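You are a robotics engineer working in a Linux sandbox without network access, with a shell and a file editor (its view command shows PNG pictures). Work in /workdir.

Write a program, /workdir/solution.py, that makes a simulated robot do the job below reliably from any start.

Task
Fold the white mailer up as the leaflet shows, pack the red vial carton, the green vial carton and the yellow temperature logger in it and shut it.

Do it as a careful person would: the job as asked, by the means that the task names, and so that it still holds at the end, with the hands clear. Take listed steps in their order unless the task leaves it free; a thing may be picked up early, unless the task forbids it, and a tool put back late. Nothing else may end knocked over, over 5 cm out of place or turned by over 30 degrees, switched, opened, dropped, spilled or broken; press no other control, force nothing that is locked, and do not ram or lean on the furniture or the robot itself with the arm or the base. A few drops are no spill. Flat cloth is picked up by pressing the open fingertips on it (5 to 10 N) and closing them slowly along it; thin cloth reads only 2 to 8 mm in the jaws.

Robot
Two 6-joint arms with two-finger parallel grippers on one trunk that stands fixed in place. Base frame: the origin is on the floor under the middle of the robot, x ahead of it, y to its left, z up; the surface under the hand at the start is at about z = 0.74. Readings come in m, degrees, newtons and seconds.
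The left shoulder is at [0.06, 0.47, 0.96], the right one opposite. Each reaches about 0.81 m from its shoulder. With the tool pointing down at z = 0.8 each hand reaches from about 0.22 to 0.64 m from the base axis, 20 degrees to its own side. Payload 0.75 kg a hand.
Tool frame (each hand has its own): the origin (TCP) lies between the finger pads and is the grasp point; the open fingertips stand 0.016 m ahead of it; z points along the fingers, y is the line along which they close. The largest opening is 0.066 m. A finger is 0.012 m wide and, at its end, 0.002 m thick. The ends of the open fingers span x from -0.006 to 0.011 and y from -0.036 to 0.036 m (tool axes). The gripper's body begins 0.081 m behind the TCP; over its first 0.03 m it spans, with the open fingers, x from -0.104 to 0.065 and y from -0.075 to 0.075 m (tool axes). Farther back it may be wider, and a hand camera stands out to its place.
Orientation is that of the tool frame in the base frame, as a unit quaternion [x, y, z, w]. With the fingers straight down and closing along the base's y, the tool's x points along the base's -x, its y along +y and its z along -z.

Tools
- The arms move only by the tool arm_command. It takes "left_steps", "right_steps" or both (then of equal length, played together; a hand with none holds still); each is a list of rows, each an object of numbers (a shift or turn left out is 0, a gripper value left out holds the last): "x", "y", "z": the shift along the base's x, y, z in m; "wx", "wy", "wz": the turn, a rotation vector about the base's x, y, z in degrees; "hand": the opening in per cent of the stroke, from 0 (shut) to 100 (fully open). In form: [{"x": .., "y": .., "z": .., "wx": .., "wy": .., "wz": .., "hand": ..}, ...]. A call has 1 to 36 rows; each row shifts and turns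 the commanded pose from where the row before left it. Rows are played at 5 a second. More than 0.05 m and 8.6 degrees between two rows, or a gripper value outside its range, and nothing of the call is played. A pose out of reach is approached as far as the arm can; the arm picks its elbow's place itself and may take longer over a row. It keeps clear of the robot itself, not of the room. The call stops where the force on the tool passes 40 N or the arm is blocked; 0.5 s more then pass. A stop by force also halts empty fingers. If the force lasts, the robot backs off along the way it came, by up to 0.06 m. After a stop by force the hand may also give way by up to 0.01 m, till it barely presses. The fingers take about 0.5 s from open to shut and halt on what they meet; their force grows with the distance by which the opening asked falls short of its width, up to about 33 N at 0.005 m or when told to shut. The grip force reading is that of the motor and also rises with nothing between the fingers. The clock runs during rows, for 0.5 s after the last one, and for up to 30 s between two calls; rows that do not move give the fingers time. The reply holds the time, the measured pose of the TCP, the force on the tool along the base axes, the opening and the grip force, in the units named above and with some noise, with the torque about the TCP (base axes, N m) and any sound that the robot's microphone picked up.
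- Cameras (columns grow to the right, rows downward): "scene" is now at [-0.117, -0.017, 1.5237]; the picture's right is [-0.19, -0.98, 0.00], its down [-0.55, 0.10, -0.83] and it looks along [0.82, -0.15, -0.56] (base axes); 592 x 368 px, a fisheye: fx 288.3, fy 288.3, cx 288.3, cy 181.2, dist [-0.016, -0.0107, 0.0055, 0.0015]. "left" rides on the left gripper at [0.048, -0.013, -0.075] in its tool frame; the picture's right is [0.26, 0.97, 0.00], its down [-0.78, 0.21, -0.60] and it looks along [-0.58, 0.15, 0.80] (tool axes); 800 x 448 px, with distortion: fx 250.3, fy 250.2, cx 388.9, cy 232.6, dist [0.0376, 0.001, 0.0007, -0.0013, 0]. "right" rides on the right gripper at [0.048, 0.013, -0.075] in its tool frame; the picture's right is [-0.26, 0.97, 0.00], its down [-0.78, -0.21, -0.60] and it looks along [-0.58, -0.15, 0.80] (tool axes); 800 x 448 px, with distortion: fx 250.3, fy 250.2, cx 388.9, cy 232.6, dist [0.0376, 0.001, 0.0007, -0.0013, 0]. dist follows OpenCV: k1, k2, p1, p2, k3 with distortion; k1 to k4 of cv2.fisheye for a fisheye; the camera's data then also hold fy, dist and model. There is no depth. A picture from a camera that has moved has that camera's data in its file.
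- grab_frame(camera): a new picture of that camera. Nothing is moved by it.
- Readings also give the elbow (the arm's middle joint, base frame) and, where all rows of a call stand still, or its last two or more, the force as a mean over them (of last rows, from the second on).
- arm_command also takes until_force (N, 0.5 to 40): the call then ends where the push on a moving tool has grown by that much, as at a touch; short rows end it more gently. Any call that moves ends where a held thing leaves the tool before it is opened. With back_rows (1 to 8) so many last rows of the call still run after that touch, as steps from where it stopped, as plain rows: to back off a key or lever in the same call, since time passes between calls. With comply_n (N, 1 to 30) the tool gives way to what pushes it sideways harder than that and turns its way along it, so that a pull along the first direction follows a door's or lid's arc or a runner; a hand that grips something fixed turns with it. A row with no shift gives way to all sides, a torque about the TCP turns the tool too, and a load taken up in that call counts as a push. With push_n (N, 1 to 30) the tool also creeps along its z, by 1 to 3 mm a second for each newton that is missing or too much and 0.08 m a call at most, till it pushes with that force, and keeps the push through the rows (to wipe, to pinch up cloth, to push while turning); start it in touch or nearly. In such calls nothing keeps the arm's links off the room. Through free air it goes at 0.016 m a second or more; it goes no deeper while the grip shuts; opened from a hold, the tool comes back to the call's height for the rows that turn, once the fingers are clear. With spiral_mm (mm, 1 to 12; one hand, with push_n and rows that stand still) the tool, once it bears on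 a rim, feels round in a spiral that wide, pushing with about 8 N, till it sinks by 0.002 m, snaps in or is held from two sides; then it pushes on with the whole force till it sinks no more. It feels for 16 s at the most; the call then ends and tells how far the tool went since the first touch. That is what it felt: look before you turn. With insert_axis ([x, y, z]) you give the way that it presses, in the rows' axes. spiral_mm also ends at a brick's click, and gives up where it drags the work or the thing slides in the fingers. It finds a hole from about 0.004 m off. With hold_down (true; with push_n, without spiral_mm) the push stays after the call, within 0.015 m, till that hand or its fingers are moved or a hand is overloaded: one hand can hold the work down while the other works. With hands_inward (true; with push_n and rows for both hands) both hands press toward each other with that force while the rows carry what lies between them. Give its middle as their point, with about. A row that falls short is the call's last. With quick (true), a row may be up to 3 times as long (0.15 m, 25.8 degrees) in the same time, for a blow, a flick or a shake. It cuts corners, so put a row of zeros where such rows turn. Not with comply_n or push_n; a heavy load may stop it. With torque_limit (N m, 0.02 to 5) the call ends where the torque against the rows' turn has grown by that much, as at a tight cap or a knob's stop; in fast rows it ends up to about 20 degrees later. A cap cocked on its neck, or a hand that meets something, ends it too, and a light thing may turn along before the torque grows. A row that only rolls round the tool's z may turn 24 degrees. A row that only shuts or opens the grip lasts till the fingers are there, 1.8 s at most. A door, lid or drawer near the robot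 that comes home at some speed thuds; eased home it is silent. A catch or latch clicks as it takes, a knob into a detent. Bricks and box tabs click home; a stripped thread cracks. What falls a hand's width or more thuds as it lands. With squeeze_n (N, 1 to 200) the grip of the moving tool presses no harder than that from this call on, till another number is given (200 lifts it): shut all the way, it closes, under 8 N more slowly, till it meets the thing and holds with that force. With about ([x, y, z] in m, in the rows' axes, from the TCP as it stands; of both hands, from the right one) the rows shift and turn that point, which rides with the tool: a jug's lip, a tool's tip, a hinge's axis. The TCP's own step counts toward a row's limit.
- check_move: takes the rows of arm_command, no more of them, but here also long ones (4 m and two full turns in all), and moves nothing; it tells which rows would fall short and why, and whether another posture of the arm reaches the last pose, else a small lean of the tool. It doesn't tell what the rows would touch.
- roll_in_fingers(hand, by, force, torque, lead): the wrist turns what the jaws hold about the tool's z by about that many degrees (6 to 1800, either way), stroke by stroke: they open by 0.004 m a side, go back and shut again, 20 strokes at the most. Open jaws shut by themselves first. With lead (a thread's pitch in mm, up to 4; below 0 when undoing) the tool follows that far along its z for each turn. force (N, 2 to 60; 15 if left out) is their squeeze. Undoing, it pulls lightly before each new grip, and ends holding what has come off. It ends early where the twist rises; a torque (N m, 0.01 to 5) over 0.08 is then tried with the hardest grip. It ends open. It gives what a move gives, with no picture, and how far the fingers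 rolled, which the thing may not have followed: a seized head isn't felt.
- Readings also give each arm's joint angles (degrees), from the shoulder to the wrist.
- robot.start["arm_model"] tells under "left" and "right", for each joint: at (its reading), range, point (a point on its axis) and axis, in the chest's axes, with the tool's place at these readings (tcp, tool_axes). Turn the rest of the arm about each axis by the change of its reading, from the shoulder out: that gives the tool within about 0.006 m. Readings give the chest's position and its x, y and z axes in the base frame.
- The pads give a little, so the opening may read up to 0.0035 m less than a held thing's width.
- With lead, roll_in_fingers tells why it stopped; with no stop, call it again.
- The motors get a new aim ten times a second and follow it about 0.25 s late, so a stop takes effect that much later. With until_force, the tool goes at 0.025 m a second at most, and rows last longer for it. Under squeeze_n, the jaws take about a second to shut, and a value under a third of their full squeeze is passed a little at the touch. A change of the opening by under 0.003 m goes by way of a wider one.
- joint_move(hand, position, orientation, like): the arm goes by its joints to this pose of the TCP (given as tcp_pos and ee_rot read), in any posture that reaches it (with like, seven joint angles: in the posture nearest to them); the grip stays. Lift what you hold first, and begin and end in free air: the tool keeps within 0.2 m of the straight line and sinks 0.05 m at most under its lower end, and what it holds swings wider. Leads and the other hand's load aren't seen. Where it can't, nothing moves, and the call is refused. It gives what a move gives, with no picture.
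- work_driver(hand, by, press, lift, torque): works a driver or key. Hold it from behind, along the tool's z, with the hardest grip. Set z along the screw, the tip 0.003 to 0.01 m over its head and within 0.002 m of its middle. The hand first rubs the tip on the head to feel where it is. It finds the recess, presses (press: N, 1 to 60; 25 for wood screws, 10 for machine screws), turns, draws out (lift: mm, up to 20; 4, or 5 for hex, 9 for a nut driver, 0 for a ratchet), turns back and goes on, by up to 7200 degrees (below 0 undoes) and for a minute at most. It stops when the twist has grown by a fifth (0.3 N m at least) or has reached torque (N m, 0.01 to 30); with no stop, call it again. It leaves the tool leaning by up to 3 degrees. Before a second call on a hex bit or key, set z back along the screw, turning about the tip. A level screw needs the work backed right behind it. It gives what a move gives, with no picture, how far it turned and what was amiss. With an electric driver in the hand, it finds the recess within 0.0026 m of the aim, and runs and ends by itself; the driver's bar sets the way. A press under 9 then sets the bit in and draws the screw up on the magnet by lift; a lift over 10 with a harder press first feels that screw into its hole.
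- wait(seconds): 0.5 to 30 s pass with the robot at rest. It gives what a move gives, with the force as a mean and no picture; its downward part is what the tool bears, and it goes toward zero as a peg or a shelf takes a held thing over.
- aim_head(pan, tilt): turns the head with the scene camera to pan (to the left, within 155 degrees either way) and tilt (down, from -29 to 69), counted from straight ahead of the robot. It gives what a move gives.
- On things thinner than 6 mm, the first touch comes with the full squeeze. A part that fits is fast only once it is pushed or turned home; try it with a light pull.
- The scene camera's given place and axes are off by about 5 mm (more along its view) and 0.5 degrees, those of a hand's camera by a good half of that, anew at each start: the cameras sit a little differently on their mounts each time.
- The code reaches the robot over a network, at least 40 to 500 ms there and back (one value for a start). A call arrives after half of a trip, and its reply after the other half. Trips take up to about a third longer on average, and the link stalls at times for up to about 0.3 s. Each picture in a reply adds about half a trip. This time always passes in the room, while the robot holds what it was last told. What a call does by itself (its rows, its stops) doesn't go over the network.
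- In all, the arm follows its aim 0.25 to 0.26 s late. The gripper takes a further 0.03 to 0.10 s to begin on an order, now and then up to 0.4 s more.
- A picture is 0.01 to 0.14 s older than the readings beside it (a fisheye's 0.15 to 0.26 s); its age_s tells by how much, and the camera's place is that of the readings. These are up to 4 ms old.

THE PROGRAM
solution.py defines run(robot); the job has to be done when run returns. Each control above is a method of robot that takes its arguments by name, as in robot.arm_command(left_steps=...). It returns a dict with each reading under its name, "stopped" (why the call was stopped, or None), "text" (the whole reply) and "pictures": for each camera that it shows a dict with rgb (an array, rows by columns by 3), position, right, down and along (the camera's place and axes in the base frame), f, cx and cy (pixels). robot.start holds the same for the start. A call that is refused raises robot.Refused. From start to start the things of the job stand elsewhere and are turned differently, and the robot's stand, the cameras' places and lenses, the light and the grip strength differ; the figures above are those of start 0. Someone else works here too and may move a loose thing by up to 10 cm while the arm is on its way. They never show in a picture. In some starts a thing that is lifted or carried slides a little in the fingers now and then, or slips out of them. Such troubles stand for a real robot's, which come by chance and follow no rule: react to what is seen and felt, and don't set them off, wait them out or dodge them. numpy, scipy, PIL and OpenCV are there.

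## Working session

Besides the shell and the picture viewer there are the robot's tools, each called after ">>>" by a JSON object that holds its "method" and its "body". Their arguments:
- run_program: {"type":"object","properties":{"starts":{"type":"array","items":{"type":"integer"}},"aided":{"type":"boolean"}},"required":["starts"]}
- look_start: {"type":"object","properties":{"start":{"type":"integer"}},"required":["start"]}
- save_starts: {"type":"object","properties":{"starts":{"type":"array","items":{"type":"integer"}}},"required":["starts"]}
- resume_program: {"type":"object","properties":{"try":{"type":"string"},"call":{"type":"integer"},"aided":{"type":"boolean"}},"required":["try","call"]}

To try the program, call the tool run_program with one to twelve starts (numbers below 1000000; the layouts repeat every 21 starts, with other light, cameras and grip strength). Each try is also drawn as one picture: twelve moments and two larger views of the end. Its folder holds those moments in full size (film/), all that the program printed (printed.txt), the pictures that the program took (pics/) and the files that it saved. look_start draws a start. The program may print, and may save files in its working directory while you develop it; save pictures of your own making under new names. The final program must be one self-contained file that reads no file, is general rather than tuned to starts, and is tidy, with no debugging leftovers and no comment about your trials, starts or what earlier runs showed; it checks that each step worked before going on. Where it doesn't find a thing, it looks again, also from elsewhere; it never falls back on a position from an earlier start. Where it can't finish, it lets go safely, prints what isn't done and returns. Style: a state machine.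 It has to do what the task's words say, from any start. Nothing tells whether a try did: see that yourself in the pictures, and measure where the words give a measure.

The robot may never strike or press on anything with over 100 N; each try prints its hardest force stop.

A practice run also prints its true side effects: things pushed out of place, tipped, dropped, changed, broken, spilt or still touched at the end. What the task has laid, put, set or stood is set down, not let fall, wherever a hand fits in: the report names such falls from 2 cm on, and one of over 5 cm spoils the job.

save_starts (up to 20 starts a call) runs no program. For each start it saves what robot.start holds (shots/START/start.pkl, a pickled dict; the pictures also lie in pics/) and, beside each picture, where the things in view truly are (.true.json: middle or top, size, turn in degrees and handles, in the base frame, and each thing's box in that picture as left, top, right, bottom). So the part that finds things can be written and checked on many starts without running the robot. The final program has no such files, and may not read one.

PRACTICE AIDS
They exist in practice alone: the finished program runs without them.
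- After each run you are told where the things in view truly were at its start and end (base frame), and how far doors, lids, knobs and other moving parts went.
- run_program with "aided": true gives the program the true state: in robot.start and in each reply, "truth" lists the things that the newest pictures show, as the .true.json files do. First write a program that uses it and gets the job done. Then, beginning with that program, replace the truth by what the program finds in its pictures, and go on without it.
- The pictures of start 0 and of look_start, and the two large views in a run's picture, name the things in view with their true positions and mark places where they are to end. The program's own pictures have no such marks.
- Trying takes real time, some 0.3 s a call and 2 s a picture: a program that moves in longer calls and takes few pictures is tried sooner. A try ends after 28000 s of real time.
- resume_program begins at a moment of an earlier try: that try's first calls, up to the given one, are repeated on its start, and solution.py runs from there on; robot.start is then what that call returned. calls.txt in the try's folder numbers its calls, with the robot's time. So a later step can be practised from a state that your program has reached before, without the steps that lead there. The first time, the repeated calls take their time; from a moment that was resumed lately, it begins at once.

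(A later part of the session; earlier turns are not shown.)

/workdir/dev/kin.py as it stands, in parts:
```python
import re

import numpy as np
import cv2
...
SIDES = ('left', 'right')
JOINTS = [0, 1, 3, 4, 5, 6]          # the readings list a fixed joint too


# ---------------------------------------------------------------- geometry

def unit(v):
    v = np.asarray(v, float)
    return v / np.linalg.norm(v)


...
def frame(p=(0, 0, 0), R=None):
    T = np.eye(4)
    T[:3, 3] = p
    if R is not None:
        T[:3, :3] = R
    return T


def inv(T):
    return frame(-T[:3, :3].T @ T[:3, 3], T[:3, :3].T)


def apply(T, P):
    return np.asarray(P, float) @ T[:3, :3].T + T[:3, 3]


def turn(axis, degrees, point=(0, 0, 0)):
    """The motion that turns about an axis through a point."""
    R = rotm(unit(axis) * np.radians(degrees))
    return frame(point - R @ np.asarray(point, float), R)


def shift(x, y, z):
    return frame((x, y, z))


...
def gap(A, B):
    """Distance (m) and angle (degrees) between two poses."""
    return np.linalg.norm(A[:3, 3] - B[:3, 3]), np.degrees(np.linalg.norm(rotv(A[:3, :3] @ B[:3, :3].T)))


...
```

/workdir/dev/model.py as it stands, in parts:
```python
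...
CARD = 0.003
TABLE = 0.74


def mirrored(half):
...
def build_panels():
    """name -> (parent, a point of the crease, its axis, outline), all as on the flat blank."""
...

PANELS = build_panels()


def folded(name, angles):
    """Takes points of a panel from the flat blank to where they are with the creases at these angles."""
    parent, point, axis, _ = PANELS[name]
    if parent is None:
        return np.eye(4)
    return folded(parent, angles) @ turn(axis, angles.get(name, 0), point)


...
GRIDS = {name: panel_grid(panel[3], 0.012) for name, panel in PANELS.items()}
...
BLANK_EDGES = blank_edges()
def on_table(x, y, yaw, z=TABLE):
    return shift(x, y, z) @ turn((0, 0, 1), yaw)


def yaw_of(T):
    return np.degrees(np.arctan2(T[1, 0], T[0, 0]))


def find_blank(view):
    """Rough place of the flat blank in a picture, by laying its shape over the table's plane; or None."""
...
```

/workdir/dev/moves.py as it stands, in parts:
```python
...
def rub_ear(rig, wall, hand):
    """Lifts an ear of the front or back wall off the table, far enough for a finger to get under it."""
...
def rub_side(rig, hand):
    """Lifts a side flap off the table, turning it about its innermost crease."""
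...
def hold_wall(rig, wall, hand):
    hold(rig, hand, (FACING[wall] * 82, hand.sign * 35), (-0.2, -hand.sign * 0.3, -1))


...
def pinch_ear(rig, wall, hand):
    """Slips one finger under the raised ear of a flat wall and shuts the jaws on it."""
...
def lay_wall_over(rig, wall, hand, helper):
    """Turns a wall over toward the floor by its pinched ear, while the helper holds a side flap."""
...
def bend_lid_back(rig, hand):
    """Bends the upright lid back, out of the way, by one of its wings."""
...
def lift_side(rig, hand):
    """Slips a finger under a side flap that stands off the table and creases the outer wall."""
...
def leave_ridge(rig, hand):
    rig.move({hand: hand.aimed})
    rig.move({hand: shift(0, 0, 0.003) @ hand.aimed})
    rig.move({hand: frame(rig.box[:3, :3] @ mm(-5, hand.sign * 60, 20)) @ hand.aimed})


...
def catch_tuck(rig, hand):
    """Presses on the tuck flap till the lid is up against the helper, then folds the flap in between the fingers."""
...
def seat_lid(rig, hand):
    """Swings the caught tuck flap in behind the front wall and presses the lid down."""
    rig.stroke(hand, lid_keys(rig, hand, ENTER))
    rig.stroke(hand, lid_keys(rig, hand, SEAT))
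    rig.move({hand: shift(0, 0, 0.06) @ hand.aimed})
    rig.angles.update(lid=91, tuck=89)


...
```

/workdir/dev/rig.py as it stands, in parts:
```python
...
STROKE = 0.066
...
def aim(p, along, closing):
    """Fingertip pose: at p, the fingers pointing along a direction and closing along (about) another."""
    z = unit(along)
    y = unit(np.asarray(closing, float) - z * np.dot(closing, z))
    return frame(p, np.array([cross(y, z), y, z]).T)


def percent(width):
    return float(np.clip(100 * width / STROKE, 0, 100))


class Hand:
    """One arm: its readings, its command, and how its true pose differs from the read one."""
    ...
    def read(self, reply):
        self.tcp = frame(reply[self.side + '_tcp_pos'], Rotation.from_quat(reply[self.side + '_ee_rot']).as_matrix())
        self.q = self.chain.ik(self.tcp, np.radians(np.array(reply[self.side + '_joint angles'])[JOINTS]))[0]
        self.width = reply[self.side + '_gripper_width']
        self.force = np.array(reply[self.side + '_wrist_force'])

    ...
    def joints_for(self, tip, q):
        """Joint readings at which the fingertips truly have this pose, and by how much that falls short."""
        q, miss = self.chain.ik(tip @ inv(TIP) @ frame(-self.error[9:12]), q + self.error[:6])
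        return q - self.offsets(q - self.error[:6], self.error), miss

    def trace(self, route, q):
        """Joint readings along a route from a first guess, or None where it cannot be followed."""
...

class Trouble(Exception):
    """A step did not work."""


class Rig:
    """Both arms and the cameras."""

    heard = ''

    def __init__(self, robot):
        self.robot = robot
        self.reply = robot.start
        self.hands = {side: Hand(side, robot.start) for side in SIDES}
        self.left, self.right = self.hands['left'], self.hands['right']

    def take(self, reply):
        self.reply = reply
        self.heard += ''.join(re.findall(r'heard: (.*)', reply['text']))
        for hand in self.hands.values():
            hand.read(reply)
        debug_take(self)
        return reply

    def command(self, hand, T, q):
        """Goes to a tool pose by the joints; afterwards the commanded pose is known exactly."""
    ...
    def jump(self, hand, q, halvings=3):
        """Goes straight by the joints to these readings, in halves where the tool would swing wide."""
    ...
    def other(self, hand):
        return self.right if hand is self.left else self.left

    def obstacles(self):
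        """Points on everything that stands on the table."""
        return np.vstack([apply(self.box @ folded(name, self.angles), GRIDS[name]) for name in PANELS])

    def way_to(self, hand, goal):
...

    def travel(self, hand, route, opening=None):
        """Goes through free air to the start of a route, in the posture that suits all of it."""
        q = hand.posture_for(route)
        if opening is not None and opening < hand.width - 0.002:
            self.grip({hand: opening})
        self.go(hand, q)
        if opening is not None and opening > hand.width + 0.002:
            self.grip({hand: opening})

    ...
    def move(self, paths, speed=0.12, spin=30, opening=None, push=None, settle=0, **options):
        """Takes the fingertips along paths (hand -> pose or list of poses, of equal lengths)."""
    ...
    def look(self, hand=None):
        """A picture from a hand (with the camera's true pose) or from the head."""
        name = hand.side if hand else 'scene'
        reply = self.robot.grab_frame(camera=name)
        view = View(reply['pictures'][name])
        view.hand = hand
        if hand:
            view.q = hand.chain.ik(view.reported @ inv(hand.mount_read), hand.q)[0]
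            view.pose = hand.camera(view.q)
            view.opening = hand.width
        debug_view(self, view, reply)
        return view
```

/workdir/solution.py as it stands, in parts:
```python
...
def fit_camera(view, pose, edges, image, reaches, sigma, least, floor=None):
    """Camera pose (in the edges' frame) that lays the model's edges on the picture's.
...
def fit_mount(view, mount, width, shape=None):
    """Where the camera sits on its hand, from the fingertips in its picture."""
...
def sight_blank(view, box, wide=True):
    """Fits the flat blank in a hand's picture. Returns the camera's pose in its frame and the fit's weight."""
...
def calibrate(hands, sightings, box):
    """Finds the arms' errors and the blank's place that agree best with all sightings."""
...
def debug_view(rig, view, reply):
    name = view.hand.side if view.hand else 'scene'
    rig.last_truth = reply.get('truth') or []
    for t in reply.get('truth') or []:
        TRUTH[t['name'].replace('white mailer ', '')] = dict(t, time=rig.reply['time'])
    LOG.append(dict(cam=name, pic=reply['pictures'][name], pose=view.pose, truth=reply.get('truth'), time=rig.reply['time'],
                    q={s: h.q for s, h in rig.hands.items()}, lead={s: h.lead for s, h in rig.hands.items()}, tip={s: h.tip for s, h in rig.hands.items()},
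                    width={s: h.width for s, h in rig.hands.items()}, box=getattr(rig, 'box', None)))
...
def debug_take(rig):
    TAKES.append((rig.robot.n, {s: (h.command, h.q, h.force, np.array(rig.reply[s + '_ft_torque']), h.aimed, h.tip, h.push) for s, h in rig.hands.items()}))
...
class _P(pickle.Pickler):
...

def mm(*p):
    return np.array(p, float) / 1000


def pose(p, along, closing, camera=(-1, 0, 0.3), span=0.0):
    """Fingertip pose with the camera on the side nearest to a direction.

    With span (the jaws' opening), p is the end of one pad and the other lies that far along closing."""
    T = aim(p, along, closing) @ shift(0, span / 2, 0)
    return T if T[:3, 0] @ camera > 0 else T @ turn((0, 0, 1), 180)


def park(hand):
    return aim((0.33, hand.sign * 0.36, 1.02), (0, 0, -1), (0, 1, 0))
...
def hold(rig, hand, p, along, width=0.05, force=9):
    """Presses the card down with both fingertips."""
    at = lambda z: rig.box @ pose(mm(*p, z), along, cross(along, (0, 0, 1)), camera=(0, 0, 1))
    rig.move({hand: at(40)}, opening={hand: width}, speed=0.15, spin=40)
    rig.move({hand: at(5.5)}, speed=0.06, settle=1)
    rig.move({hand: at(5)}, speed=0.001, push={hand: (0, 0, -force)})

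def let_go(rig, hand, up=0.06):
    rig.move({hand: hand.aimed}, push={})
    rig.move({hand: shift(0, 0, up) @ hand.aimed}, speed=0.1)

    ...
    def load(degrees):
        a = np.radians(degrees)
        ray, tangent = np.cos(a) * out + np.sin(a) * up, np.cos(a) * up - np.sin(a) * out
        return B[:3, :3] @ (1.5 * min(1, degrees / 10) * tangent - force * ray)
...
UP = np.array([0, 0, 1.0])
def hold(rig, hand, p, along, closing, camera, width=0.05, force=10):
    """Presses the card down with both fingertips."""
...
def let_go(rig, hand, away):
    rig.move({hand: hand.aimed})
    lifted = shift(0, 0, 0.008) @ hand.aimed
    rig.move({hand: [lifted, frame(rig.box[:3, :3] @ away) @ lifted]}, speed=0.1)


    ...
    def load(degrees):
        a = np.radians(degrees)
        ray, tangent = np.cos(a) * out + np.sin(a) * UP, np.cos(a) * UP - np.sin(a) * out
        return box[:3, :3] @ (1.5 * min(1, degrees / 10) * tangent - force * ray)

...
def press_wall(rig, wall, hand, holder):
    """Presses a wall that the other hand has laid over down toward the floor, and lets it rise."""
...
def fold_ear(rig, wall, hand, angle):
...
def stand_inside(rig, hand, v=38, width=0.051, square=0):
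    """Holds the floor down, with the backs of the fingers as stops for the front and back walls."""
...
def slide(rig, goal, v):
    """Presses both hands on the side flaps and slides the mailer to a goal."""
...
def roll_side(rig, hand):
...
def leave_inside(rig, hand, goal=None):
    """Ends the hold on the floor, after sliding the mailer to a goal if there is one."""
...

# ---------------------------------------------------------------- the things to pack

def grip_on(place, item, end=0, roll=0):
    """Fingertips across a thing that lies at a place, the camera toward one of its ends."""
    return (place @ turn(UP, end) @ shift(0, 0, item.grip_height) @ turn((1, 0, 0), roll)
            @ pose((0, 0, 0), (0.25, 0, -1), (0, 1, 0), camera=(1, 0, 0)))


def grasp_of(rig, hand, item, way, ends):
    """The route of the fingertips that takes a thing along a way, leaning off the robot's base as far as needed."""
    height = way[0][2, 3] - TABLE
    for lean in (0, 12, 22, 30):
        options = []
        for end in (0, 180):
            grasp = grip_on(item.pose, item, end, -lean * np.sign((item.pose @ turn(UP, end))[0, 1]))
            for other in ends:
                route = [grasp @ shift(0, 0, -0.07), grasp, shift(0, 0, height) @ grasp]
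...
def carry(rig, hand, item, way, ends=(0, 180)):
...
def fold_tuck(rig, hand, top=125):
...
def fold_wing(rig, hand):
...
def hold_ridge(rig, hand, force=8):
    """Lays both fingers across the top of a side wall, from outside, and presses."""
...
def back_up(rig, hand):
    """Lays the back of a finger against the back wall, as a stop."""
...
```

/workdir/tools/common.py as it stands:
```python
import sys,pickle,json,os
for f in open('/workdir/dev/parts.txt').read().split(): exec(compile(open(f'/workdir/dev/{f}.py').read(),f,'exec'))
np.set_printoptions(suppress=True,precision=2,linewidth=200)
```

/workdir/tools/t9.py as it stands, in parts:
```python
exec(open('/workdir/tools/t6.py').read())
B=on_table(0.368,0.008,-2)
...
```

```bash
cd /workdir; python3 - <<'EOF'
s=open('dev/kin.py').read()
s=s.replace("# the readings list a fixed joint too\n","# the readings list a fixed joint too\nUP = np.array([0, 0, 1.0])\n\n\nclass Trouble(Exception):\n    \"\"\"A step did not work.\"\"\"\n")
s=s.replace("def unit(v):","def mm(*p):\n    return np.array(p, float) / 1000\n\n\ndef unit(v):")
s=s.replace("import re\n","import re\nfrom collections import Counter\n")
open('dev/kin.py','w').write(s)
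s=open('dev/model.py').read()
s=s.replace("TABLE = 0.74\n","TABLE = 0.74\nFACING = {'back': 1, 'front': -1}\n")
s+='''

# ---------------------------------------------------------------- the things to pack

class Item:
    """A box-shaped thing; its frame lies on the table under its middle, with x along its length."""

    def __init__(self, name, size, hue):
        self.name, self.size, self.hue = name, mm(*size), hue
        self.pose = None
        self.packed = False

    def points(self):
        steps = [np.linspace(-0.5, 0.5, 5), np.linspace(-0.5, 0.5, 3), np.linspace(0, 1, 3)]
        return apply(self.pose, np.stack(np.meshgrid(*steps), -1).reshape(-1, 3) * self.size)
'''
open('dev/model.py','w').write(s)
s=open('dev/rig.py').read()
s=s.replace('''class Trouble(Exception):
    """A step did not work."""


''','')
s=s.replace('''def percent(width):''','''def pose(p, along, closing, camera=(-1, 0, 0.3), span=0.0):
    """Fingertip pose with the camera on the side nearest to a direction.

    With span (the jaws' opening), p is the end of one pad and the other lies that far along closing."""
    T = aim(p, along, closing) @ shift(0, span / 2, 0)
    return T if T[:3, 0] @ camera > 0 else T @ turn(UP, 180)


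def percent(width):''')
s=s.replace('''    """Both arms and the cameras."""

    heard = ''
''','''    """Both arms and the cameras, and what is known of the things on the table."""
''')
s=s.replace('''self.hands['left'], self.hands['right']

''','''self.hands['left'], self.hands['right']
        self.heard = ''
        self.head = np.eye(4)         # from the scene camera's reported pose to its true one
        self.box = None               # the mailer's pose
        self.angles = dict.fromkeys(CREASES, 0.0)
        self.board = None             # x of the foot of the leaflet
        self.items = [Item('yellow temperature logger', (60, 36, 18), 45), Item('green vial carton', (64, 32, 32), 135),
                      Item('red vial carton', (64, 32, 32), 0)]
        self.holder = None            # the hand that stands inside the mailer

''')
s=s.replace("        debug_take(self)\n","").replace("        debug_view(self, view, reply)\n","")
s=s.replace('''        return np.vstack([apply(self.box @ folded(name, self.angles), GRIDS[name]) for name in PANELS])
''','''        board = np.stack(np.meshgrid(self.board, np.arange(-0.36, 0.27, 0.03), np.arange(0, 0.3, 0.03)), -1).reshape(-1, 3)
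        return np.vstack([apply(self.box @ folded(name, self.angles), GRIDS[name]) for name in PANELS]
                         + [item.points() for item in self.items if item.pose is not None]
                         + [board + np.outer(board[:, 2], (0.2, 0, 0)) + TABLE * UP])
''')
s=s.replace('''    def travel(self''','''    def watch(self, hand):
        """Takes a hand to where its camera overlooks the mailer from the side."""
        x, y = np.clip(self.box[:2, 3], (0.33, -0.07), (0.4, 0.07))
        place = pose((x, y + hand.sign * 0.29, 0.93), (0.05, -hand.sign * 0.92, -0.39), (1, 0, 0), UP)
        if gap(hand.tip, place)[0] > 0.03 or gap(hand.tip, place)[1] > 8:
            self.travel(hand, [place], STROKE)

    def travel(self''')
s=s.replace('''            view.opening = hand.width
''','''            view.opening = hand.width
        else:
            view.pose = self.head @ view.reported
''')
open('dev/rig.py','w').write(s)
s=open('dev/model.py').read()
s=s.replace("PANELS = build_panels()\n","PANELS = build_panels()\nCREASES = list(PANELS)[1:]\n")
open('dev/model.py','w').write(s)
EOF
cat > dev/track.py <<'EOF'


def track(rig, views, loose): pass
def find_items(rig, view): pass
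def find_board(rig, view): pass
def sight_item(rig, item, hand): pass
EOF
cat > dev/steps.py <<'EOF'


# ---------------------------------------------------------------- the steps of the job

def locate(rig, *hands, loose=()):
    """Finds the mailer's pose and angles anew, from the head and from these hands."""
    track(rig, [rig.look(hand) for hand in (None, *hands)], loose)


def inspect(rig, *loose):
    """Looks the mailer over with all cameras but that of a hand which holds it."""
    free = [hand for hand in rig.hands.values() if hand is not rig.holder]
    for hand in free:
        rig.watch(hand)
    locate(rig, *free, loose=loose)


def expect(rig, name, low, high):
    if not low <= rig.angles[name] <= high:
        raise Trouble(f'the {name} panel stands at {rig.angles[name]:.0f} degrees')


def release(rig, goal=None):
    if rig.holder:
        leave_inside(rig, rig.holder, goal)
        rig.holder = None


def take_hold(rig, hand, v, width, square=False):
    """Has this hand, and no other, stand inside the mailer."""
    if rig.holder:
        release(rig)
        inspect(rig)
    stand_inside(rig, hand, v, width, square)
    rig.holder = hand
    inspect(rig)


def survey(rig):
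    """Finds the blank and the leaflet, and calibrates the arms and the cameras on the blank."""
    for hand in rig.hands.values():
        rig.jump(hand, hand.joints_for(aim((0.33, hand.sign * 0.36, 1.02), -UP, (0, 1, 0)), hand.q)[0])
    rig.take(rig.robot.aim_head(pan=0, tilt=48))
    scene = rig.look()
    box = find_blank(scene)
    if box is None:
        raise Trouble('the mailer is not in sight')
    seen = []
    for hand in rig.hands.values():
        s, c = hand.sign, np.maximum(box[:3, 3], (0.3, -1, 0))
        for p, lean, roll in (((20, 100, 150), (-0.35, 0.35), 0), ((0, 100, 100), (0, 0.35), 70), ((0, 60, 80), (0, 0.8), 0)):
            place = aim(c + mm(*p) * (1, s, 1), (lean[0], -s * lean[1], -1), (0, 1, 0)) @ turn(UP, s * roll)
            rig.move({hand: place}, speed=0.2, spin=38)
            view = rig.look(hand)
            if hand.mount is hand.mount_read:
                hand.mount_read = inv(hand.tcp) @ view.reported
                hand.mount = fit_mount(view, hand.mount_read, hand.width)[0]
                view.pose = hand.camera(view.q)
            fit = sight_blank(view, box)
            if fit:
                seen.append((view, *fit))
                box = calibrate(list(rig.hands.values()), seen, box)[0]
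        rig.move({hand: aim(c + (0, s * 0.22, 0.14), (0, -s * 0.5, -1), (0, 1, 0))}, speed=0.2)
    rig.box = on_table(*box[:2, 3], yaw_of(box))
    camera = fit_camera(scene, inv(rig.box) @ scene.reported, BLANK_EDGES, scene.pale, (6, 4, 3, 2, 2),
                        (0.007, np.radians(0.7)), 10)[0]
    rig.head = rig.box @ camera @ inv(scene.reported)
    scene.pose = rig.head @ scene.reported
    find_board(rig, scene)
    find_items(rig, scene)


def bring(rig, goal):
    """Slides the mailer, while both side flaps are flat, to where the next step suits the arms."""
    for _ in range(3):
        if gap(rig.box, goal)[0] < 0.012 and gap(rig.box, goal)[1] < 4:
            return
        if rig.angles['back'] < 30:
            x, y = max(rig.box[0, 3], 0.27), rig.box[1, 3]
            spots = {hand: apply(inv(rig.box), (x, y + 0.085 * hand.sign, TABLE)) for hand in rig.hands.values()}
        else:
            spots = {hand: mm(-25, hand.sign * 146, 0) for hand in rig.hands.values()}
        slide(rig, goal, spots)
        inspect(rig)


def lay_out(rig):
    bring(rig, on_table(min(0.33, rig.board - 0.288), -0.04, -10))


def clear_table(rig):
    """Sets aside what lies where the hands will work."""
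    for item in sorted(rig.items, key=lambda item: -item.pose[0, 3]):
        x, y = item.pose[:2, 3]
        if 0.28 < x < 0.49 and abs(y + 0.04) < 0.38:
            hand = rig.left if y > 0 else rig.right
            spots = [(0.54, 0.29), (0.54, 0.36), (0.5, 0.36)] if y > 0 else [(0.53, -0.42)]
            room = lambda p: min(0.065, *(np.hypot(*(other.pose[:2, 3] - p)) for other in rig.items if other is not item))
            place = on_table(*max(spots, key=room), 0)
            carry(rig, hand, item, [shift(0, 0, 0.04) @ place, place])
    inspect(rig)


def raise_wall(rig, wall):
    hand, helper = rig.left, rig.right
    ear = f'{hand.side} {wall} ear'
    hold_wall(rig, wall, helper)
    locate(rig, hand)
    for _ in range(3):
        rub_ear(rig, wall, hand)
        rig.angles[ear] = 20
        locate(rig, hand, loose=[ear])
        if rig.angles[ear] > 14:
            break
    expect(rig, ear, 14, 60)
    pinch_ear(rig, wall, hand)
    let_go(rig, helper, mm(0, helper.sign * 60, 40))
    lay_wall_over(rig, wall, hand, helper)
    locate(rig, helper, loose=[wall])
    expect(rig, wall, 130, 170)
    press_wall(rig, wall, helper, hand)
    inspect(rig, wall)
    expect(rig, wall, 82, 104)


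def lid_back(rig):
    bring(rig, on_table(0.357, -0.04, -6))
    hand, helper = rig.left, rig.right
    hold(rig, helper, (-40, hand.sign * 30), (0.15, hand.sign * 0.1, -1), (1, 0, 0), 0, 14)
    locate(rig, hand)
    bend_lid_back(rig, hand)
    let_go(rig, helper, mm(-10, 0, 90))
    inspect(rig, 'lid')
    expect(rig, 'lid', -60, -30)


def fold_ears(rig, hand):
    if hand is rig.left:
        bring(rig, on_table(0.388, -0.04, -3))
    take_hold(rig, rig.other(hand), 25 if hand is rig.left else 38, 0.051)
    for wall in ('front', 'back'):
        ear = f'{hand.side} {wall} ear'
        for _ in range(2):
            fold_ear(rig, wall, hand)
            inspect(rig, ear)
            if rig.angles[ear] > 80:
                break
        expect(rig, ear, 80, 110)


def lock_side(rig, hand):
    first = rig.angles[rig.other(hand).side + ' outer'] < 80
    take_hold(rig, rig.other(hand), 38 if first else 25, 0.04, first)
    flap = [f'{hand.side} {name}' for name in ('outer', 'top', 'inner')]
    height = lambda: apply(folded(flap[2], rig.angles), mm(0, hand.sign * 224, 0))[2]
    for _ in range(5):
        if height() > 0.011:
            break
        rub_side(rig, hand)
        locate(rig, hand, loose=flap)
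    else:
        raise Trouble(f'the {hand.side} side flap does not come off the table')
    lift_side(rig, hand)
    locate(rig, hand, loose=flap)
    roll_side(rig, hand)
    inspect(rig, *flap)
    expect(rig, flap[0], 85, 95)


def crease_lid(rig, hand):
    if rig.holder:
        release(rig, on_table(0.365, 0.015, 0) if hand is rig.left else None)
        inspect(rig)
    rig.holder = rig.other(hand)
    hold(rig, rig.holder, (-10, rig.holder.sign * 5), (0, hand.sign * 0.25, -1), (1, 0, 0), 0.022, 12)
    inspect(rig)
    if rig.angles['tuck'] < 40:
        fold_tuck(rig, hand)
        inspect(rig, 'tuck', 'lid')
        expect(rig, 'tuck', 40, 75)
    wing = hand.side + ' wing'
    for _ in range(2):
        fold_wing(rig, hand)
        inspect(rig, wing, 'lid')
        if rig.angles[wing] > 84:
            break
    expect(rig, wing, 84, 110)


def pack(rig, item, v):
    if rig.holder:
        release(rig)
        inspect(rig)
    hand = rig.left if item.pose[1, 3] > rig.box[1, 3] else rig.right
    way = [(-15, hand.sign * 210, 85), (-15, v, 85), (0, v, 85), (0, v, 4)]
    carry(rig, hand, item, [rig.box @ frame(mm(*p)) for p in way], (0,))
    item.packed = True
    inspect(rig)


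def shut(rig):
    hand, helper = rig.right, rig.left
    hold_ridge(rig, helper)
    locate(rig, hand)
    catch_tuck(rig, hand)
    leave_ridge(rig, helper)
    locate(rig, helper, loose=('lid', 'tuck'))
    back_up(rig, helper)
    seat_lid(rig, hand)
    let_go(rig, helper, mm(15, helper.sign * 30, 60))
    inspect(rig, 'lid', 'tuck')
    expect(rig, 'lid', 84, 100)


def states(rig):
    left, right, (logger, green, red) = rig.left, rig.right, rig.items
    return [('survey', survey), ('lay out', lay_out), ('clear table', clear_table), ('back wall', raise_wall, 'back'),
            ('lid back', lid_back), ('front wall', raise_wall, 'front'), ('left ears', fold_ears, left),
            ('right ears', fold_ears, right), ('right side', lock_side, right), ('left side', lock_side, left),
            ('right wing', crease_lid, right), ('left wing', crease_lid, left), ('logger', pack, logger, 0),
            ('green', pack, green, -40), ('red', pack, red, 40), ('shut', shut)]


def work(rig, index=0):
    for name, step, *arguments in states(rig)[index:]:
        enter(rig, name)
        try:
            step(rig, *arguments)
        except Trouble as trouble:
            print(f'not done: {name}: {trouble}')
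            return


def enter(rig, name):
    pass


def run(robot):
    work(Rig(robot))
EOF
cat > dev/debug.py <<'EOF'


# ================================================================ dev only
import pickle, base64, io, sys as _sys, time as _time, traceback as _tb
np.set_printoptions(suppress=True, precision=1, linewidth=200)
RESUME = None
CHEAT = True
STOP_AT = None
NAMES = {'front wall': 'front', 'back wall': 'back', 'lid': 'lid', 'tuck flap': 'tuck'}
CENTRES = {'floor': (0, 0), 'front': (-0.0855, 0), 'back': (0.0855, 0), 'lid': (0.170, 0)}
for s_, n_ in ((1, 'left'), (-1, 'right')):
    NAMES.update({n_ + ' ' + a: n_ + ' ' + b for a, b in (('front ear', 'front ear'), ('back ear', 'back ear'), ('outer wall', 'outer'), ('wall top', 'top'), ('inner wall', 'inner'), ('lid wing', 'wing'))})
    CENTRES.update({n_ + ' outer': (0, s_ * 0.1247), n_ + ' top': (0, s_ * 0.1597), n_ + ' inner': (0, s_ * 0.1935)})
TRUTH, SHOWN, LOG, TRACE, ROWS = {}, {}, [], [], []
short = lambda n: n.replace('left ', 'L').replace('right ', 'R').replace('front ear', 'fe').replace('back ear', 'be')
I = lambda v: ','.join(f'{x:.0f}' for x in v)


def true_state(since):
    T = {n: t for n, t in TRUTH.items() if t['n'] > since}
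    ang = {NAMES[n]: t['now'] for n, t in T.items() if 'now' in t and n in NAMES}
    A, Bp = [], []
    known = lambda m: m == 'floor' or (m in ang and known(PANELS[m][0]))
    for n, t in T.items():
        m = 'floor' if n == 'white mailer' else NAMES.get(n)
        if m in CENTRES and 'centre' in t and known(m):
            A.append(apply(folded(m, ang), np.r_[CENTRES[m], 0.0015])[:2]); Bp.append(t['centre'][:2])
    M = T.get('white mailer')
    if M:
        for du in (-0.05, 0.05): A.append((du, 0)); Bp.append(apply(on_table(*M['centre'][:2], M['yaw'] + 90), (du, 0, 0))[:2])
    if len(A) < 2: return None, ang
    A, Bp = np.array(A), np.array(Bp)
    a, b = A - A.mean(0), Bp - Bp.mean(0)
    yaw = np.degrees(np.arctan2((a[:, 0] * b[:, 1] - a[:, 1] * b[:, 0]).sum(), (a * b).sum()))
    return on_table(*(Bp.mean(0) - turn(UP, yaw)[:2, :2] @ A.mean(0)), yaw), ang


def where():
    f, names = _sys._getframe(2), []
    while f:
        if f.f_code.co_name not in ('g', 'play', 'move', 'stroke', 'follow', 'command', 'jump', 'go', 'work', 'run', '<module>', '_run_code', '_run_module_as_main', '<listcomp>'): names.append(f.f_code.co_name)
        f = f.f_back
    return '/'.join(names[:2][::-1])


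class Counted:
    def __init__(s, robot): s._r = robot; s.n = 0; s.start = robot.start; s.Refused = robot.Refused; s.rig = None
    def __getattr__(s, k):
        f = getattr(s._r, k)
        def g(**kw):
            s.n += 1
            r = f(**kw)
            s.where = where()
            for t in r.get('truth') or []: TRUTH[t['name'].replace('white mailer ', '')] = dict(t, n=s.n)
            odd = [l for l in r['text'].split('\n') if not l.startswith(('time:', 'left_', 'right_', 'chest ', 'head pan', 'taken', 'left joints allow', 'right joints allow', 'truth', 'stops so far'))]
            if odd: note(f'<{s.n}> {s.where} ' + ' / '.join(odd)[:300], 'click' not in odd[0])
            return r
        return g


def note(text, loud=False):
    TRACE.append(text)
    if loud: print(text)


_take, _look, _row_to, _track, _find_items, _find_board, _sight_item = Rig.take, Rig.look, Hand.row_to, track, find_items, find_board, sight_item
def take(rig, reply):
    _take(rig, reply)
    n, s = rig.robot.n, ''
    for h in rig.hands.values():
        if rig.box is not None and np.abs(SHOWN.get(h.side, 0) - h.q).max() > 0.003:
            SHOWN[h.side] = h.q
            s += f" {h.side[0].upper()} {I((inv(rig.box) @ h.tip)[:3, 3] * 1e3)} off {I((inv(rig.box) @ h.tip - inv(rig.box) @ h.aimed)[:3, 3] * 1e3)} F {I(h.force)} w{h.width * 1e3:.1f}"
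    for name, t in TRUTH.items():
        if t['n'] == n:
            if 'now' in t and name in NAMES and abs(SHOWN.get(name, 0) - t['now']) >= 1.5:
                SHOWN[name] = t['now']; s += f" {short(NAMES[name])}={t['now']:.0f}"
            elif 'now' not in t and name not in ('inside', 'leaflet') and 'centre' in t:
                v = np.r_[np.array(t['centre']) * 1e3 - (0, 0, 740), t.get('yaw', 0), t.get('tilt', 0) or 0]
                d = np.abs(SHOWN.get(name, v + 5) - v)
                if d.max() > 1.9:
                    SHOWN[name] = v; s += f" [{name.split()[0]} {I(v)}]"
    note(f'{n} {rig.robot.where}{s}')
    return reply
def look(rig, hand=None):
    view = _look(rig, hand)
    view.n, view.balls = rig.robot.n, {s: (h.q, h.width, h.error) for s, h in rig.hands.items()}
    return view
def row_to(hand, goal, lead):
    ROWS.append((hand.side, STATE[0], goal, hand.opening))
    return _row_to(hand, goal, lead)
Rig.take, Rig.look, Hand.row_to = take, look, row_to
STATE = ['']


def pack_view(v):
    d = {k: x for k, x in v.__dict__.items() if k not in ('rgb', 'pale', 'bright', 'hand')}
    return dict(d, png=cv2.imencode('.png', v.rgb)[1], side=v.hand.side if v.hand else None)


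def entry(rig, kind, views, **more):
    LOG.append(dict(more, kind=kind, state=STATE[0], where=where(), views=[pack_view(v) for v in views], box=rig.box, angles=dict(rig.angles), board=rig.board,
                    items=[(i.pose, i.packed) for i in rig.items], truth={k: dict(t) for k, t in TRUTH.items()}, true=true_state(views[0].n - 1)))
    return LOG[-1]


def true_item(item):
    t = TRUTH[item.name]
    return on_table(*t['centre'][:2], t['yaw'])


def track(rig, views, loose=()):
    e = entry(rig, 'track', views, loose=loose)
    (B, ang), before = e['true'], rig.box
    if CHEAT:
        rig.box = B if B is not None else rig.box
        rig.angles.update(ang)
        out = None
    else:
        t0 = _time.process_time()
        try: out = _track(rig, views, loose)
        finally: e['got'] = rig.box, dict(rig.angles)
    d = inv(before) @ rig.box
    s = f"  #{len(LOG) - 1} {e['where']} box {I(rig.box[:2, 3] * 1e3)},{yaw_of(rig.box):.0f} moved {I(d[:2, 3] * 1e3)},{yaw_of(d):.0f} " + ' '.join(f'{short(n)}={rig.angles[n]:.0f}' for n in loose)
    if not CHEAT and B is not None:
        d = inv(B) @ rig.box
        s += f" ERR {I(d[:2, 3] * 1e3)},{yaw_of(d):.1f} " + ' '.join(f'{short(n)}:{rig.angles[n] - a:+.0f}' for n, a in ang.items() if abs(rig.angles[n] - a) > 4)
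    note(s)
    return out


def find_items(rig, view):
    entry(rig, 'items', [view])
    if not CHEAT: return _find_items(rig, view)
    for item in rig.items: item.pose = true_item(item) if item.name in TRUTH else on_table(0.2, 0.3, 90)


def find_board(rig, view):
    if not CHEAT: return _find_board(rig, view)
    rig.board = TRUTH['leaflet']['centre'][0] - 0.05 if 'leaflet' in TRUTH else 0.6


def sight_item(rig, item, hand):
    if not CHEAT: return _sight_item(rig, item, hand)
    entry(rig, 'item', [rig.look(hand), rig.look()], item=item.name)
    item.pose = true_item(item)


class _P(pickle.Pickler):
    def persistent_id(s, o):
        if isinstance(o, type) and o.__module__ == Rig.__module__: return o.__name__
        if isinstance(o, Counted): return 'ROBOT'
    def reducer_override(s, o):
        if isinstance(o, View): return (int, ())
        if type(o).__module__ == Rig.__module__ and not isinstance(o, (type, Counted)): return (object.__new__, (type(o),), o.__dict__)
        return NotImplemented


class Stop(BaseException): pass


def enter(rig, name):
    STATE[0] = name
    rig.reply = {k: v for k, v in rig.reply.items() if k != 'pictures'}
    with open(f'ck_{rig.robot.n}.pkl', 'wb') as f: _P(f).dump((rig.robot.n, rig, name, TRUTH))
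    note(f"== {name} @{rig.robot.n} t{rig.reply['time']:.0f}")
    print(f'{name}@{rig.robot.n}', end=' | ')
    if name == STOP_AT: raise Stop


def run(robot):
    c, rig = Counted(robot), None
    try:
        if RESUME is None:
            rig, index = Rig(c), 0
            for t in robot.start.get('truth') or []: TRUTH[t['name'].replace('white mailer ', '')] = dict(t, n=0)
        else:
            class U(pickle.Unpickler):
                def persistent_load(s, n): return c if n == 'ROBOT' else globals()[n]
            c.n, rig, name, truth = U(io.BytesIO(base64.b64decode(RESUME))).load()
            TRUTH.update(truth)
            index = [s[0] for s in states(rig)].index(name)
        work(rig, index)
    except Stop: pass
    except Exception: print(_tb.format_exc()[-900:])
    finally:
        print('\nEND', ' '.join(f"{short(NAMES[n])}={t['now']:.0f}" for n, t in TRUTH.items() if n in NAMES and 'now' in t), f'cpu {_time.process_time():.0f}')
        open('trace.txt', 'w').write('\n'.join(TRACE) + '\n')
        pickle.dump(dict(log=LOG, rows=ROWS, errors={s: h.error for s, h in rig.hands.items()}, arm=robot.start.get('arm_model')), open('log.pkl', 'wb'))
EOF
echo "kin view model rig calib track moves steps" > dev/parts.txt
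cat > tools/build.py <<'EOF'
import sys,base64,os
os.chdir('/workdir')
# build.py [final] [cheat] [stop=NAME] [runs/X/ck_N.pkl]
a=sys.argv[1:]
src=''.join(open(f'dev/{f}.py').read() for f in open('dev/parts.txt').read().split()+([] if 'final' in a else ['debug']))
if 'cheat' not in a: src=src.replace('CHEAT = True','CHEAT = False')
for x in a:
    if x.endswith('.pkl'): src=src.replace('RESUME = None','RESUME = %r'%base64.b64encode(open(x,'rb').read()).decode())
    if x.startswith('stop='): src=src.replace('STOP_AT = None','STOP_AT = %r'%x[5:])
    if x.endswith('.py'): src+=open(x).read()
open('solution.py','w').write(src); compile(src,'s','exec')
EOF
python3 tools/build.py cheat; python3 - <<'EOF'
import json,glob
for i in range(21):
    for f in glob.glob(f'/workdir/shots/{i}/pics/*scene*.true.json'):
        T=json.load(open(f)); T=T if isinstance(T,list) else T.get('things',T)
        print(i,[ (t['centre'],t.get('size')) for t in T if t['name']=='leaflet'],end=' ')
EOF
```

```text
0 [] 1 [] 2 [] 3 [] 4 [] 5 [] 6 [] 7 [] 8 [] 9 [] 10 [] 11 [] 12 [] 13 [] 14 [] 15 [] 16 [] 17 [] 18 [] 19 [] 20 [] 
```

>>> {"method": "run_program", "body": {"starts": [0,1], "aided": true}}

```text
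start 0: the program ran to its end; ended at 417 s after 283 calls; force stops 0; side effects: mailer is still touched; picture: runs/082_start0/film.png
truly, at the start (base frame, m): white mailer middle [0.323, -0.028, 0.741], turned -106.0 degrees; red vial carton middle [0.319, 0.277, 0.756], turned -115.0 degrees; white mailer inside top [0.327, -0.029, 0.743], turned -106.0 degrees; green vial carton middle [0.436, 0.258, 0.756], turned -93.0 degrees; yellow temperature logger middle [0.35, -0.436, 0.749], turned -130.0 degrees; white mailer left wall top middle [0.367, 0.126, 0.741], turned to 0.0 degrees (shut 90.0, open 0.0); white mailer left outer wall middle [0.358, 0.092, 0.741], turned to -0.0 degrees (shut 90.0, open 0.0); white mailer left front ear middle [0.274, 0.105, 0.741], turned to -0.0 degrees (shut 90.0, open 0.0); white mailer left inner wall middle [0.377, 0.159, 0.741], turned to 0.0 degrees (shut 90.0, open 0.0); white mailer right back ear middle [0.372, -0.16, 0.741], turned to 0.0 degrees (shut 90.0, open 0.0); white mailer right outer wall middle [0.288, -0.148, 0.741], turned to -0.0 degrees (shut 90.0, open 0.0); white mailer right wall top middle [0.278, -0.181, 0.741], turned to 0.0 degrees (shut 90.0, open 0.0); white mailer left back ear middle [0.435, 0.058, 0.741], turned to 0.0 degrees (shut 90.0, open 0.0); white mailer right inner wall middle [0.269, -0.214, 0.741], turned to 0.0 degrees (shut 90.0, open 0.0); white mailer back wall middle [0.405, -0.051, 0.741], turned to -0.0 degrees (shut 90.0, open 0.0); white mailer front wall middle [0.241, -0.004, 0.741], turned to 0.0 degrees (shut 90.0, open 0.0)
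truly, at the end (base frame, m): white mailer middle [0.368, -0.047, 0.741], turned -93.0 degrees; red vial carton middle [0.533, 0.368, 0.756], turned -179.0 degrees; white mailer inside top [0.372, -0.047, 0.743], turned -93.0 degrees; green vial carton middle [0.531, 0.297, 0.756], turned -179.0 degrees; yellow temperature logger middle [0.35, -0.436, 0.749], turned -130.0 degrees; white mailer back wall middle [0.426, -0.05, 0.773], turned to 82.5 degrees (shut 90.0, open 0.0); white mailer front wall middle [0.315, -0.045, 0.773], turned to 92.4 degrees (shut 90.0, open 0.0); white mailer right outer wall middle [0.361, -0.172, 0.742], turned to 0.2 degrees (shut 90.0, open 0.0); white mailer right front ear middle [0.295, -0.153, 0.772], turned to -36.3 degrees (shut 90.0, open 0.0); white mailer left front ear middle [0.343, 0.044, 0.771], turned to 89.7 degrees (shut 90.0, open 0.0); white mailer lid middle [0.472, -0.053, 0.834], turned to -47.3 degrees (shut 90.0, open 0.0); white mailer right wall top middle [0.359, -0.207, 0.742], turned to 0.5 degrees (shut 90.0, open 0.0); white mailer left back ear middle [0.428, 0.063, 0.772], turned to 7.6 degrees (shut 90.0, open 0.0); white mailer left outer wall middle [0.374, 0.078, 0.742], turned to 0.0 degrees (shut 90.0, open 0.0); white mailer right lid wing middle [0.467, -0.158, 0.834], turned to 0.1 degrees (shut 90.0, open 0.0); white mailer right inner wall middle [0.358, -0.241, 0.742], turned to 0.5 degrees (shut 90.0, open 0.0)
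truly, parts that move: white mailer left wall top turns from 90 (shut) to 0 (open) degrees: 0 at the start, 0 to 0.7 on the way, 0.4 at the end; white mailer left outer wall turns from 90 (shut) to 0 (open) degrees: -0 at the start, -0.1 to 1.7 on the way, 0 at the end; white mailer left front ear turns from 90 (shut) to 0 (open) degrees: -0 at the start, -75.9 to 172 on the way, 89.7 at the end; white mailer left inner wall turns from 90 (shut) to 0 (open) degrees: 0 at the start, 0 to 0 on the way, -0 at the end; white mailer right back ear turns from 90 (shut) to 0 (open) degrees: 0 at the start, -74.1 to 0.1 on the way, -35.7 at the end; white mailer right outer wall turns from 90 (shut) to 0 (open) degrees: -0 at the start, -2.7 to 0.5 on the way, 0.2 at the end; white mailer right wall top turns from 90 (shut) to 0 (open) degrees: 0 at the start, 0 to 1.8 on the way, 0.5 at the end; white mailer left back ear turns from 90 (shut) to 0 (open) degrees: 0 at the start, -74.1 to 51.1 on the way, 7.6 at the end
survey@0 | lay out@18 | clear table@35 | back wall@71 | lid back@133 | front wall@177 | left ears@235 | not done: left ears: the left back ear panel stands at 8 degrees

END Ltop=0 Louter=0 Lfe=90 Linner=-0 Rbe=-36 Router=0 Rtop=0 Lbe=8 Rinner=1 back=82 front=92 Rfe=-36 Rwing=0 lid=-47 Lwing=9 tuck=-1 cpu 10

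start 1: the program ran to its end; ended at 942 s after 631 calls; force stops 0; side effects: carton sterility was dropped, not set down; red vial carton was let fall 16 cm into its place; picture: runs/082_start1/film.png
truly, at the start (base frame, m): white mailer middle [0.314, -0.061, 0.741], turned -99.0 degrees; red vial carton middle [0.312, 0.287, 0.756], turned -81.0 degrees; white mailer inside top [0.318, -0.062, 0.743], turned -99.0 degrees; green vial carton middle [0.515, 0.235, 0.756], turned -79.0 degrees; yellow temperature logger middle [0.285, -0.377, 0.749], turned -92.0 degrees; white mailer left wall top middle [0.34, 0.097, 0.741], turned to 0.0 degrees (shut 90.0, open 0.0); white mailer left inner wall middle [0.345, 0.131, 0.741], turned to 0.0 degrees (shut 90.0, open 0.0); white mailer left outer wall middle [0.334, 0.062, 0.741], turned to -0.0 degrees (shut 90.0, open 0.0); white mailer right back ear middle [0.379, -0.187, 0.741], turned to 0.0 degrees (shut 90.0, open 0.0); white mailer left front ear middle [0.249, 0.065, 0.741], turned to -0.0 degrees (shut 90.0, open 0.0); white mailer left back ear middle [0.415, 0.038, 0.741], turned to 0.0 degrees (shut 90.0, open 0.0); white mailer right lid wing middle [0.465, -0.192, 0.741], turned to 0.0 degrees (shut 90.0, open 0.0); white mailer right outer wall middle [0.294, -0.184, 0.741], turned to -0.0 degrees (shut 90.0, open 0.0); white mailer right wall top middle [0.288, -0.219, 0.741], turned to 0.0 degrees (shut 90.0, open 0.0); white mailer right inner wall middle [0.283, -0.253, 0.741], turned to 0.0 degrees (shut 90.0, open 0.0); white mailer back wall middle [0.399, -0.075, 0.741], turned to -0.0 degrees (shut 90.0, open 0.0)
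truly, at the end (base frame, m): red vial carton middle [0.333, 0.281, 0.756], turned -116.0 degrees; white mailer right wall top middle [0.379, -0.075, 0.805], turned to 81.3 degrees (shut 90.0, open 0.0); white mailer left wall top middle [0.386, 0.105, 0.804], turned to 93.8 degrees (shut 90.0, open 0.0); white mailer right outer wall middle [0.378, -0.079, 0.773], turned to 89.6 degrees (shut 90.0, open 0.0); white mailer left outer wall middle [0.386, 0.108, 0.773], turned to 89.6 degrees (shut 90.0, open 0.0); white mailer right inner wall middle [0.379, -0.072, 0.775], turned to 98.0 degrees (shut 90.0, open 0.0); white mailer left inner wall middle [0.386, 0.101, 0.773], turned to 85.5 degrees (shut 90.0, open 0.0); white mailer left lid wing middle [0.387, 0.097, 0.779], turned to 89.8 degrees (shut 90.0, open 0.0); white mailer lid middle [0.382, 0.015, 0.802], turned to 91.3 degrees (shut 90.0, open 0.0); white mailer back wall middle [0.436, 0.013, 0.773], turned to 91.2 degrees (shut 90.0, open 0.0); white mailer front wall middle [0.326, 0.017, 0.773], turned to 86.4 degrees (shut 90.0, open 0.0); spare grid tray middle [0.548, 0.68, 0.914], turned -90.0 degrees
truly, parts that move: white mailer left wall top turns from 90 (shut) to 0 (open) degrees: 0 at the start, -0.1 to 98 on the way, 93.8 at the end; white mailer left inner wall turns from 90 (shut) to 0 (open) degrees: 0 at the start, -0.1 to 110.1 on the way, 85.5 at the end; white mailer left outer wall turns from 90 (shut) to 0 (open) degrees: -0 at the start, -0.1 to 90.4 on the way, 89.6 at the end; white mailer right back ear turns from 90 (shut) to 0 (open) degrees: 0 at the start, -77.3 to 172 on the way, 89.5 at the end; white mailer left front ear turns from 90 (shut) to 0 (open) degrees: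 -0 at the start, -77.5 to 172 on the way, 89.5 at the end; white mailer left back ear turns from 90 (shut) to 0 (open) degrees: 0 at the start, -77.3 to 172 on the way, 89.5 at the end; white mailer right lid wing turns from 90 (shut) to 0 (open) degrees: 0 at the start, -11.5 to 172 on the way, 89.6 at the end; white mailer right outer wall turns from 90 (shut) to 0 (open) degrees: -0 at the start, -2.2 to 90.4 on the way, 89.6 at the end
survey@0 | lay out@18 | clear table@34 | back wall@74 | lid back@137 | front wall@182 | left ears@241 | right ears@288 | right side@330 | <370> lock_side/roll_side stopped in row 3 (right hand): the held thing left the tool; the commanded pose is now the measured one
left side@385 | right wing@436 | left wing@479 | logger@509 | green@540 | red@564 | <583> travel/grip heard: thud
shut@586 | 
END Ltop=94 Linner=86 Louter=90 Rbe=90 Lfe=90 Lbe=90 Rwing=90 Router=90 Rtop=81 Rinner=98 back=91 lid=91 Rfe=90 tuck=88 front=86 Lwing=90 cpu 25
```

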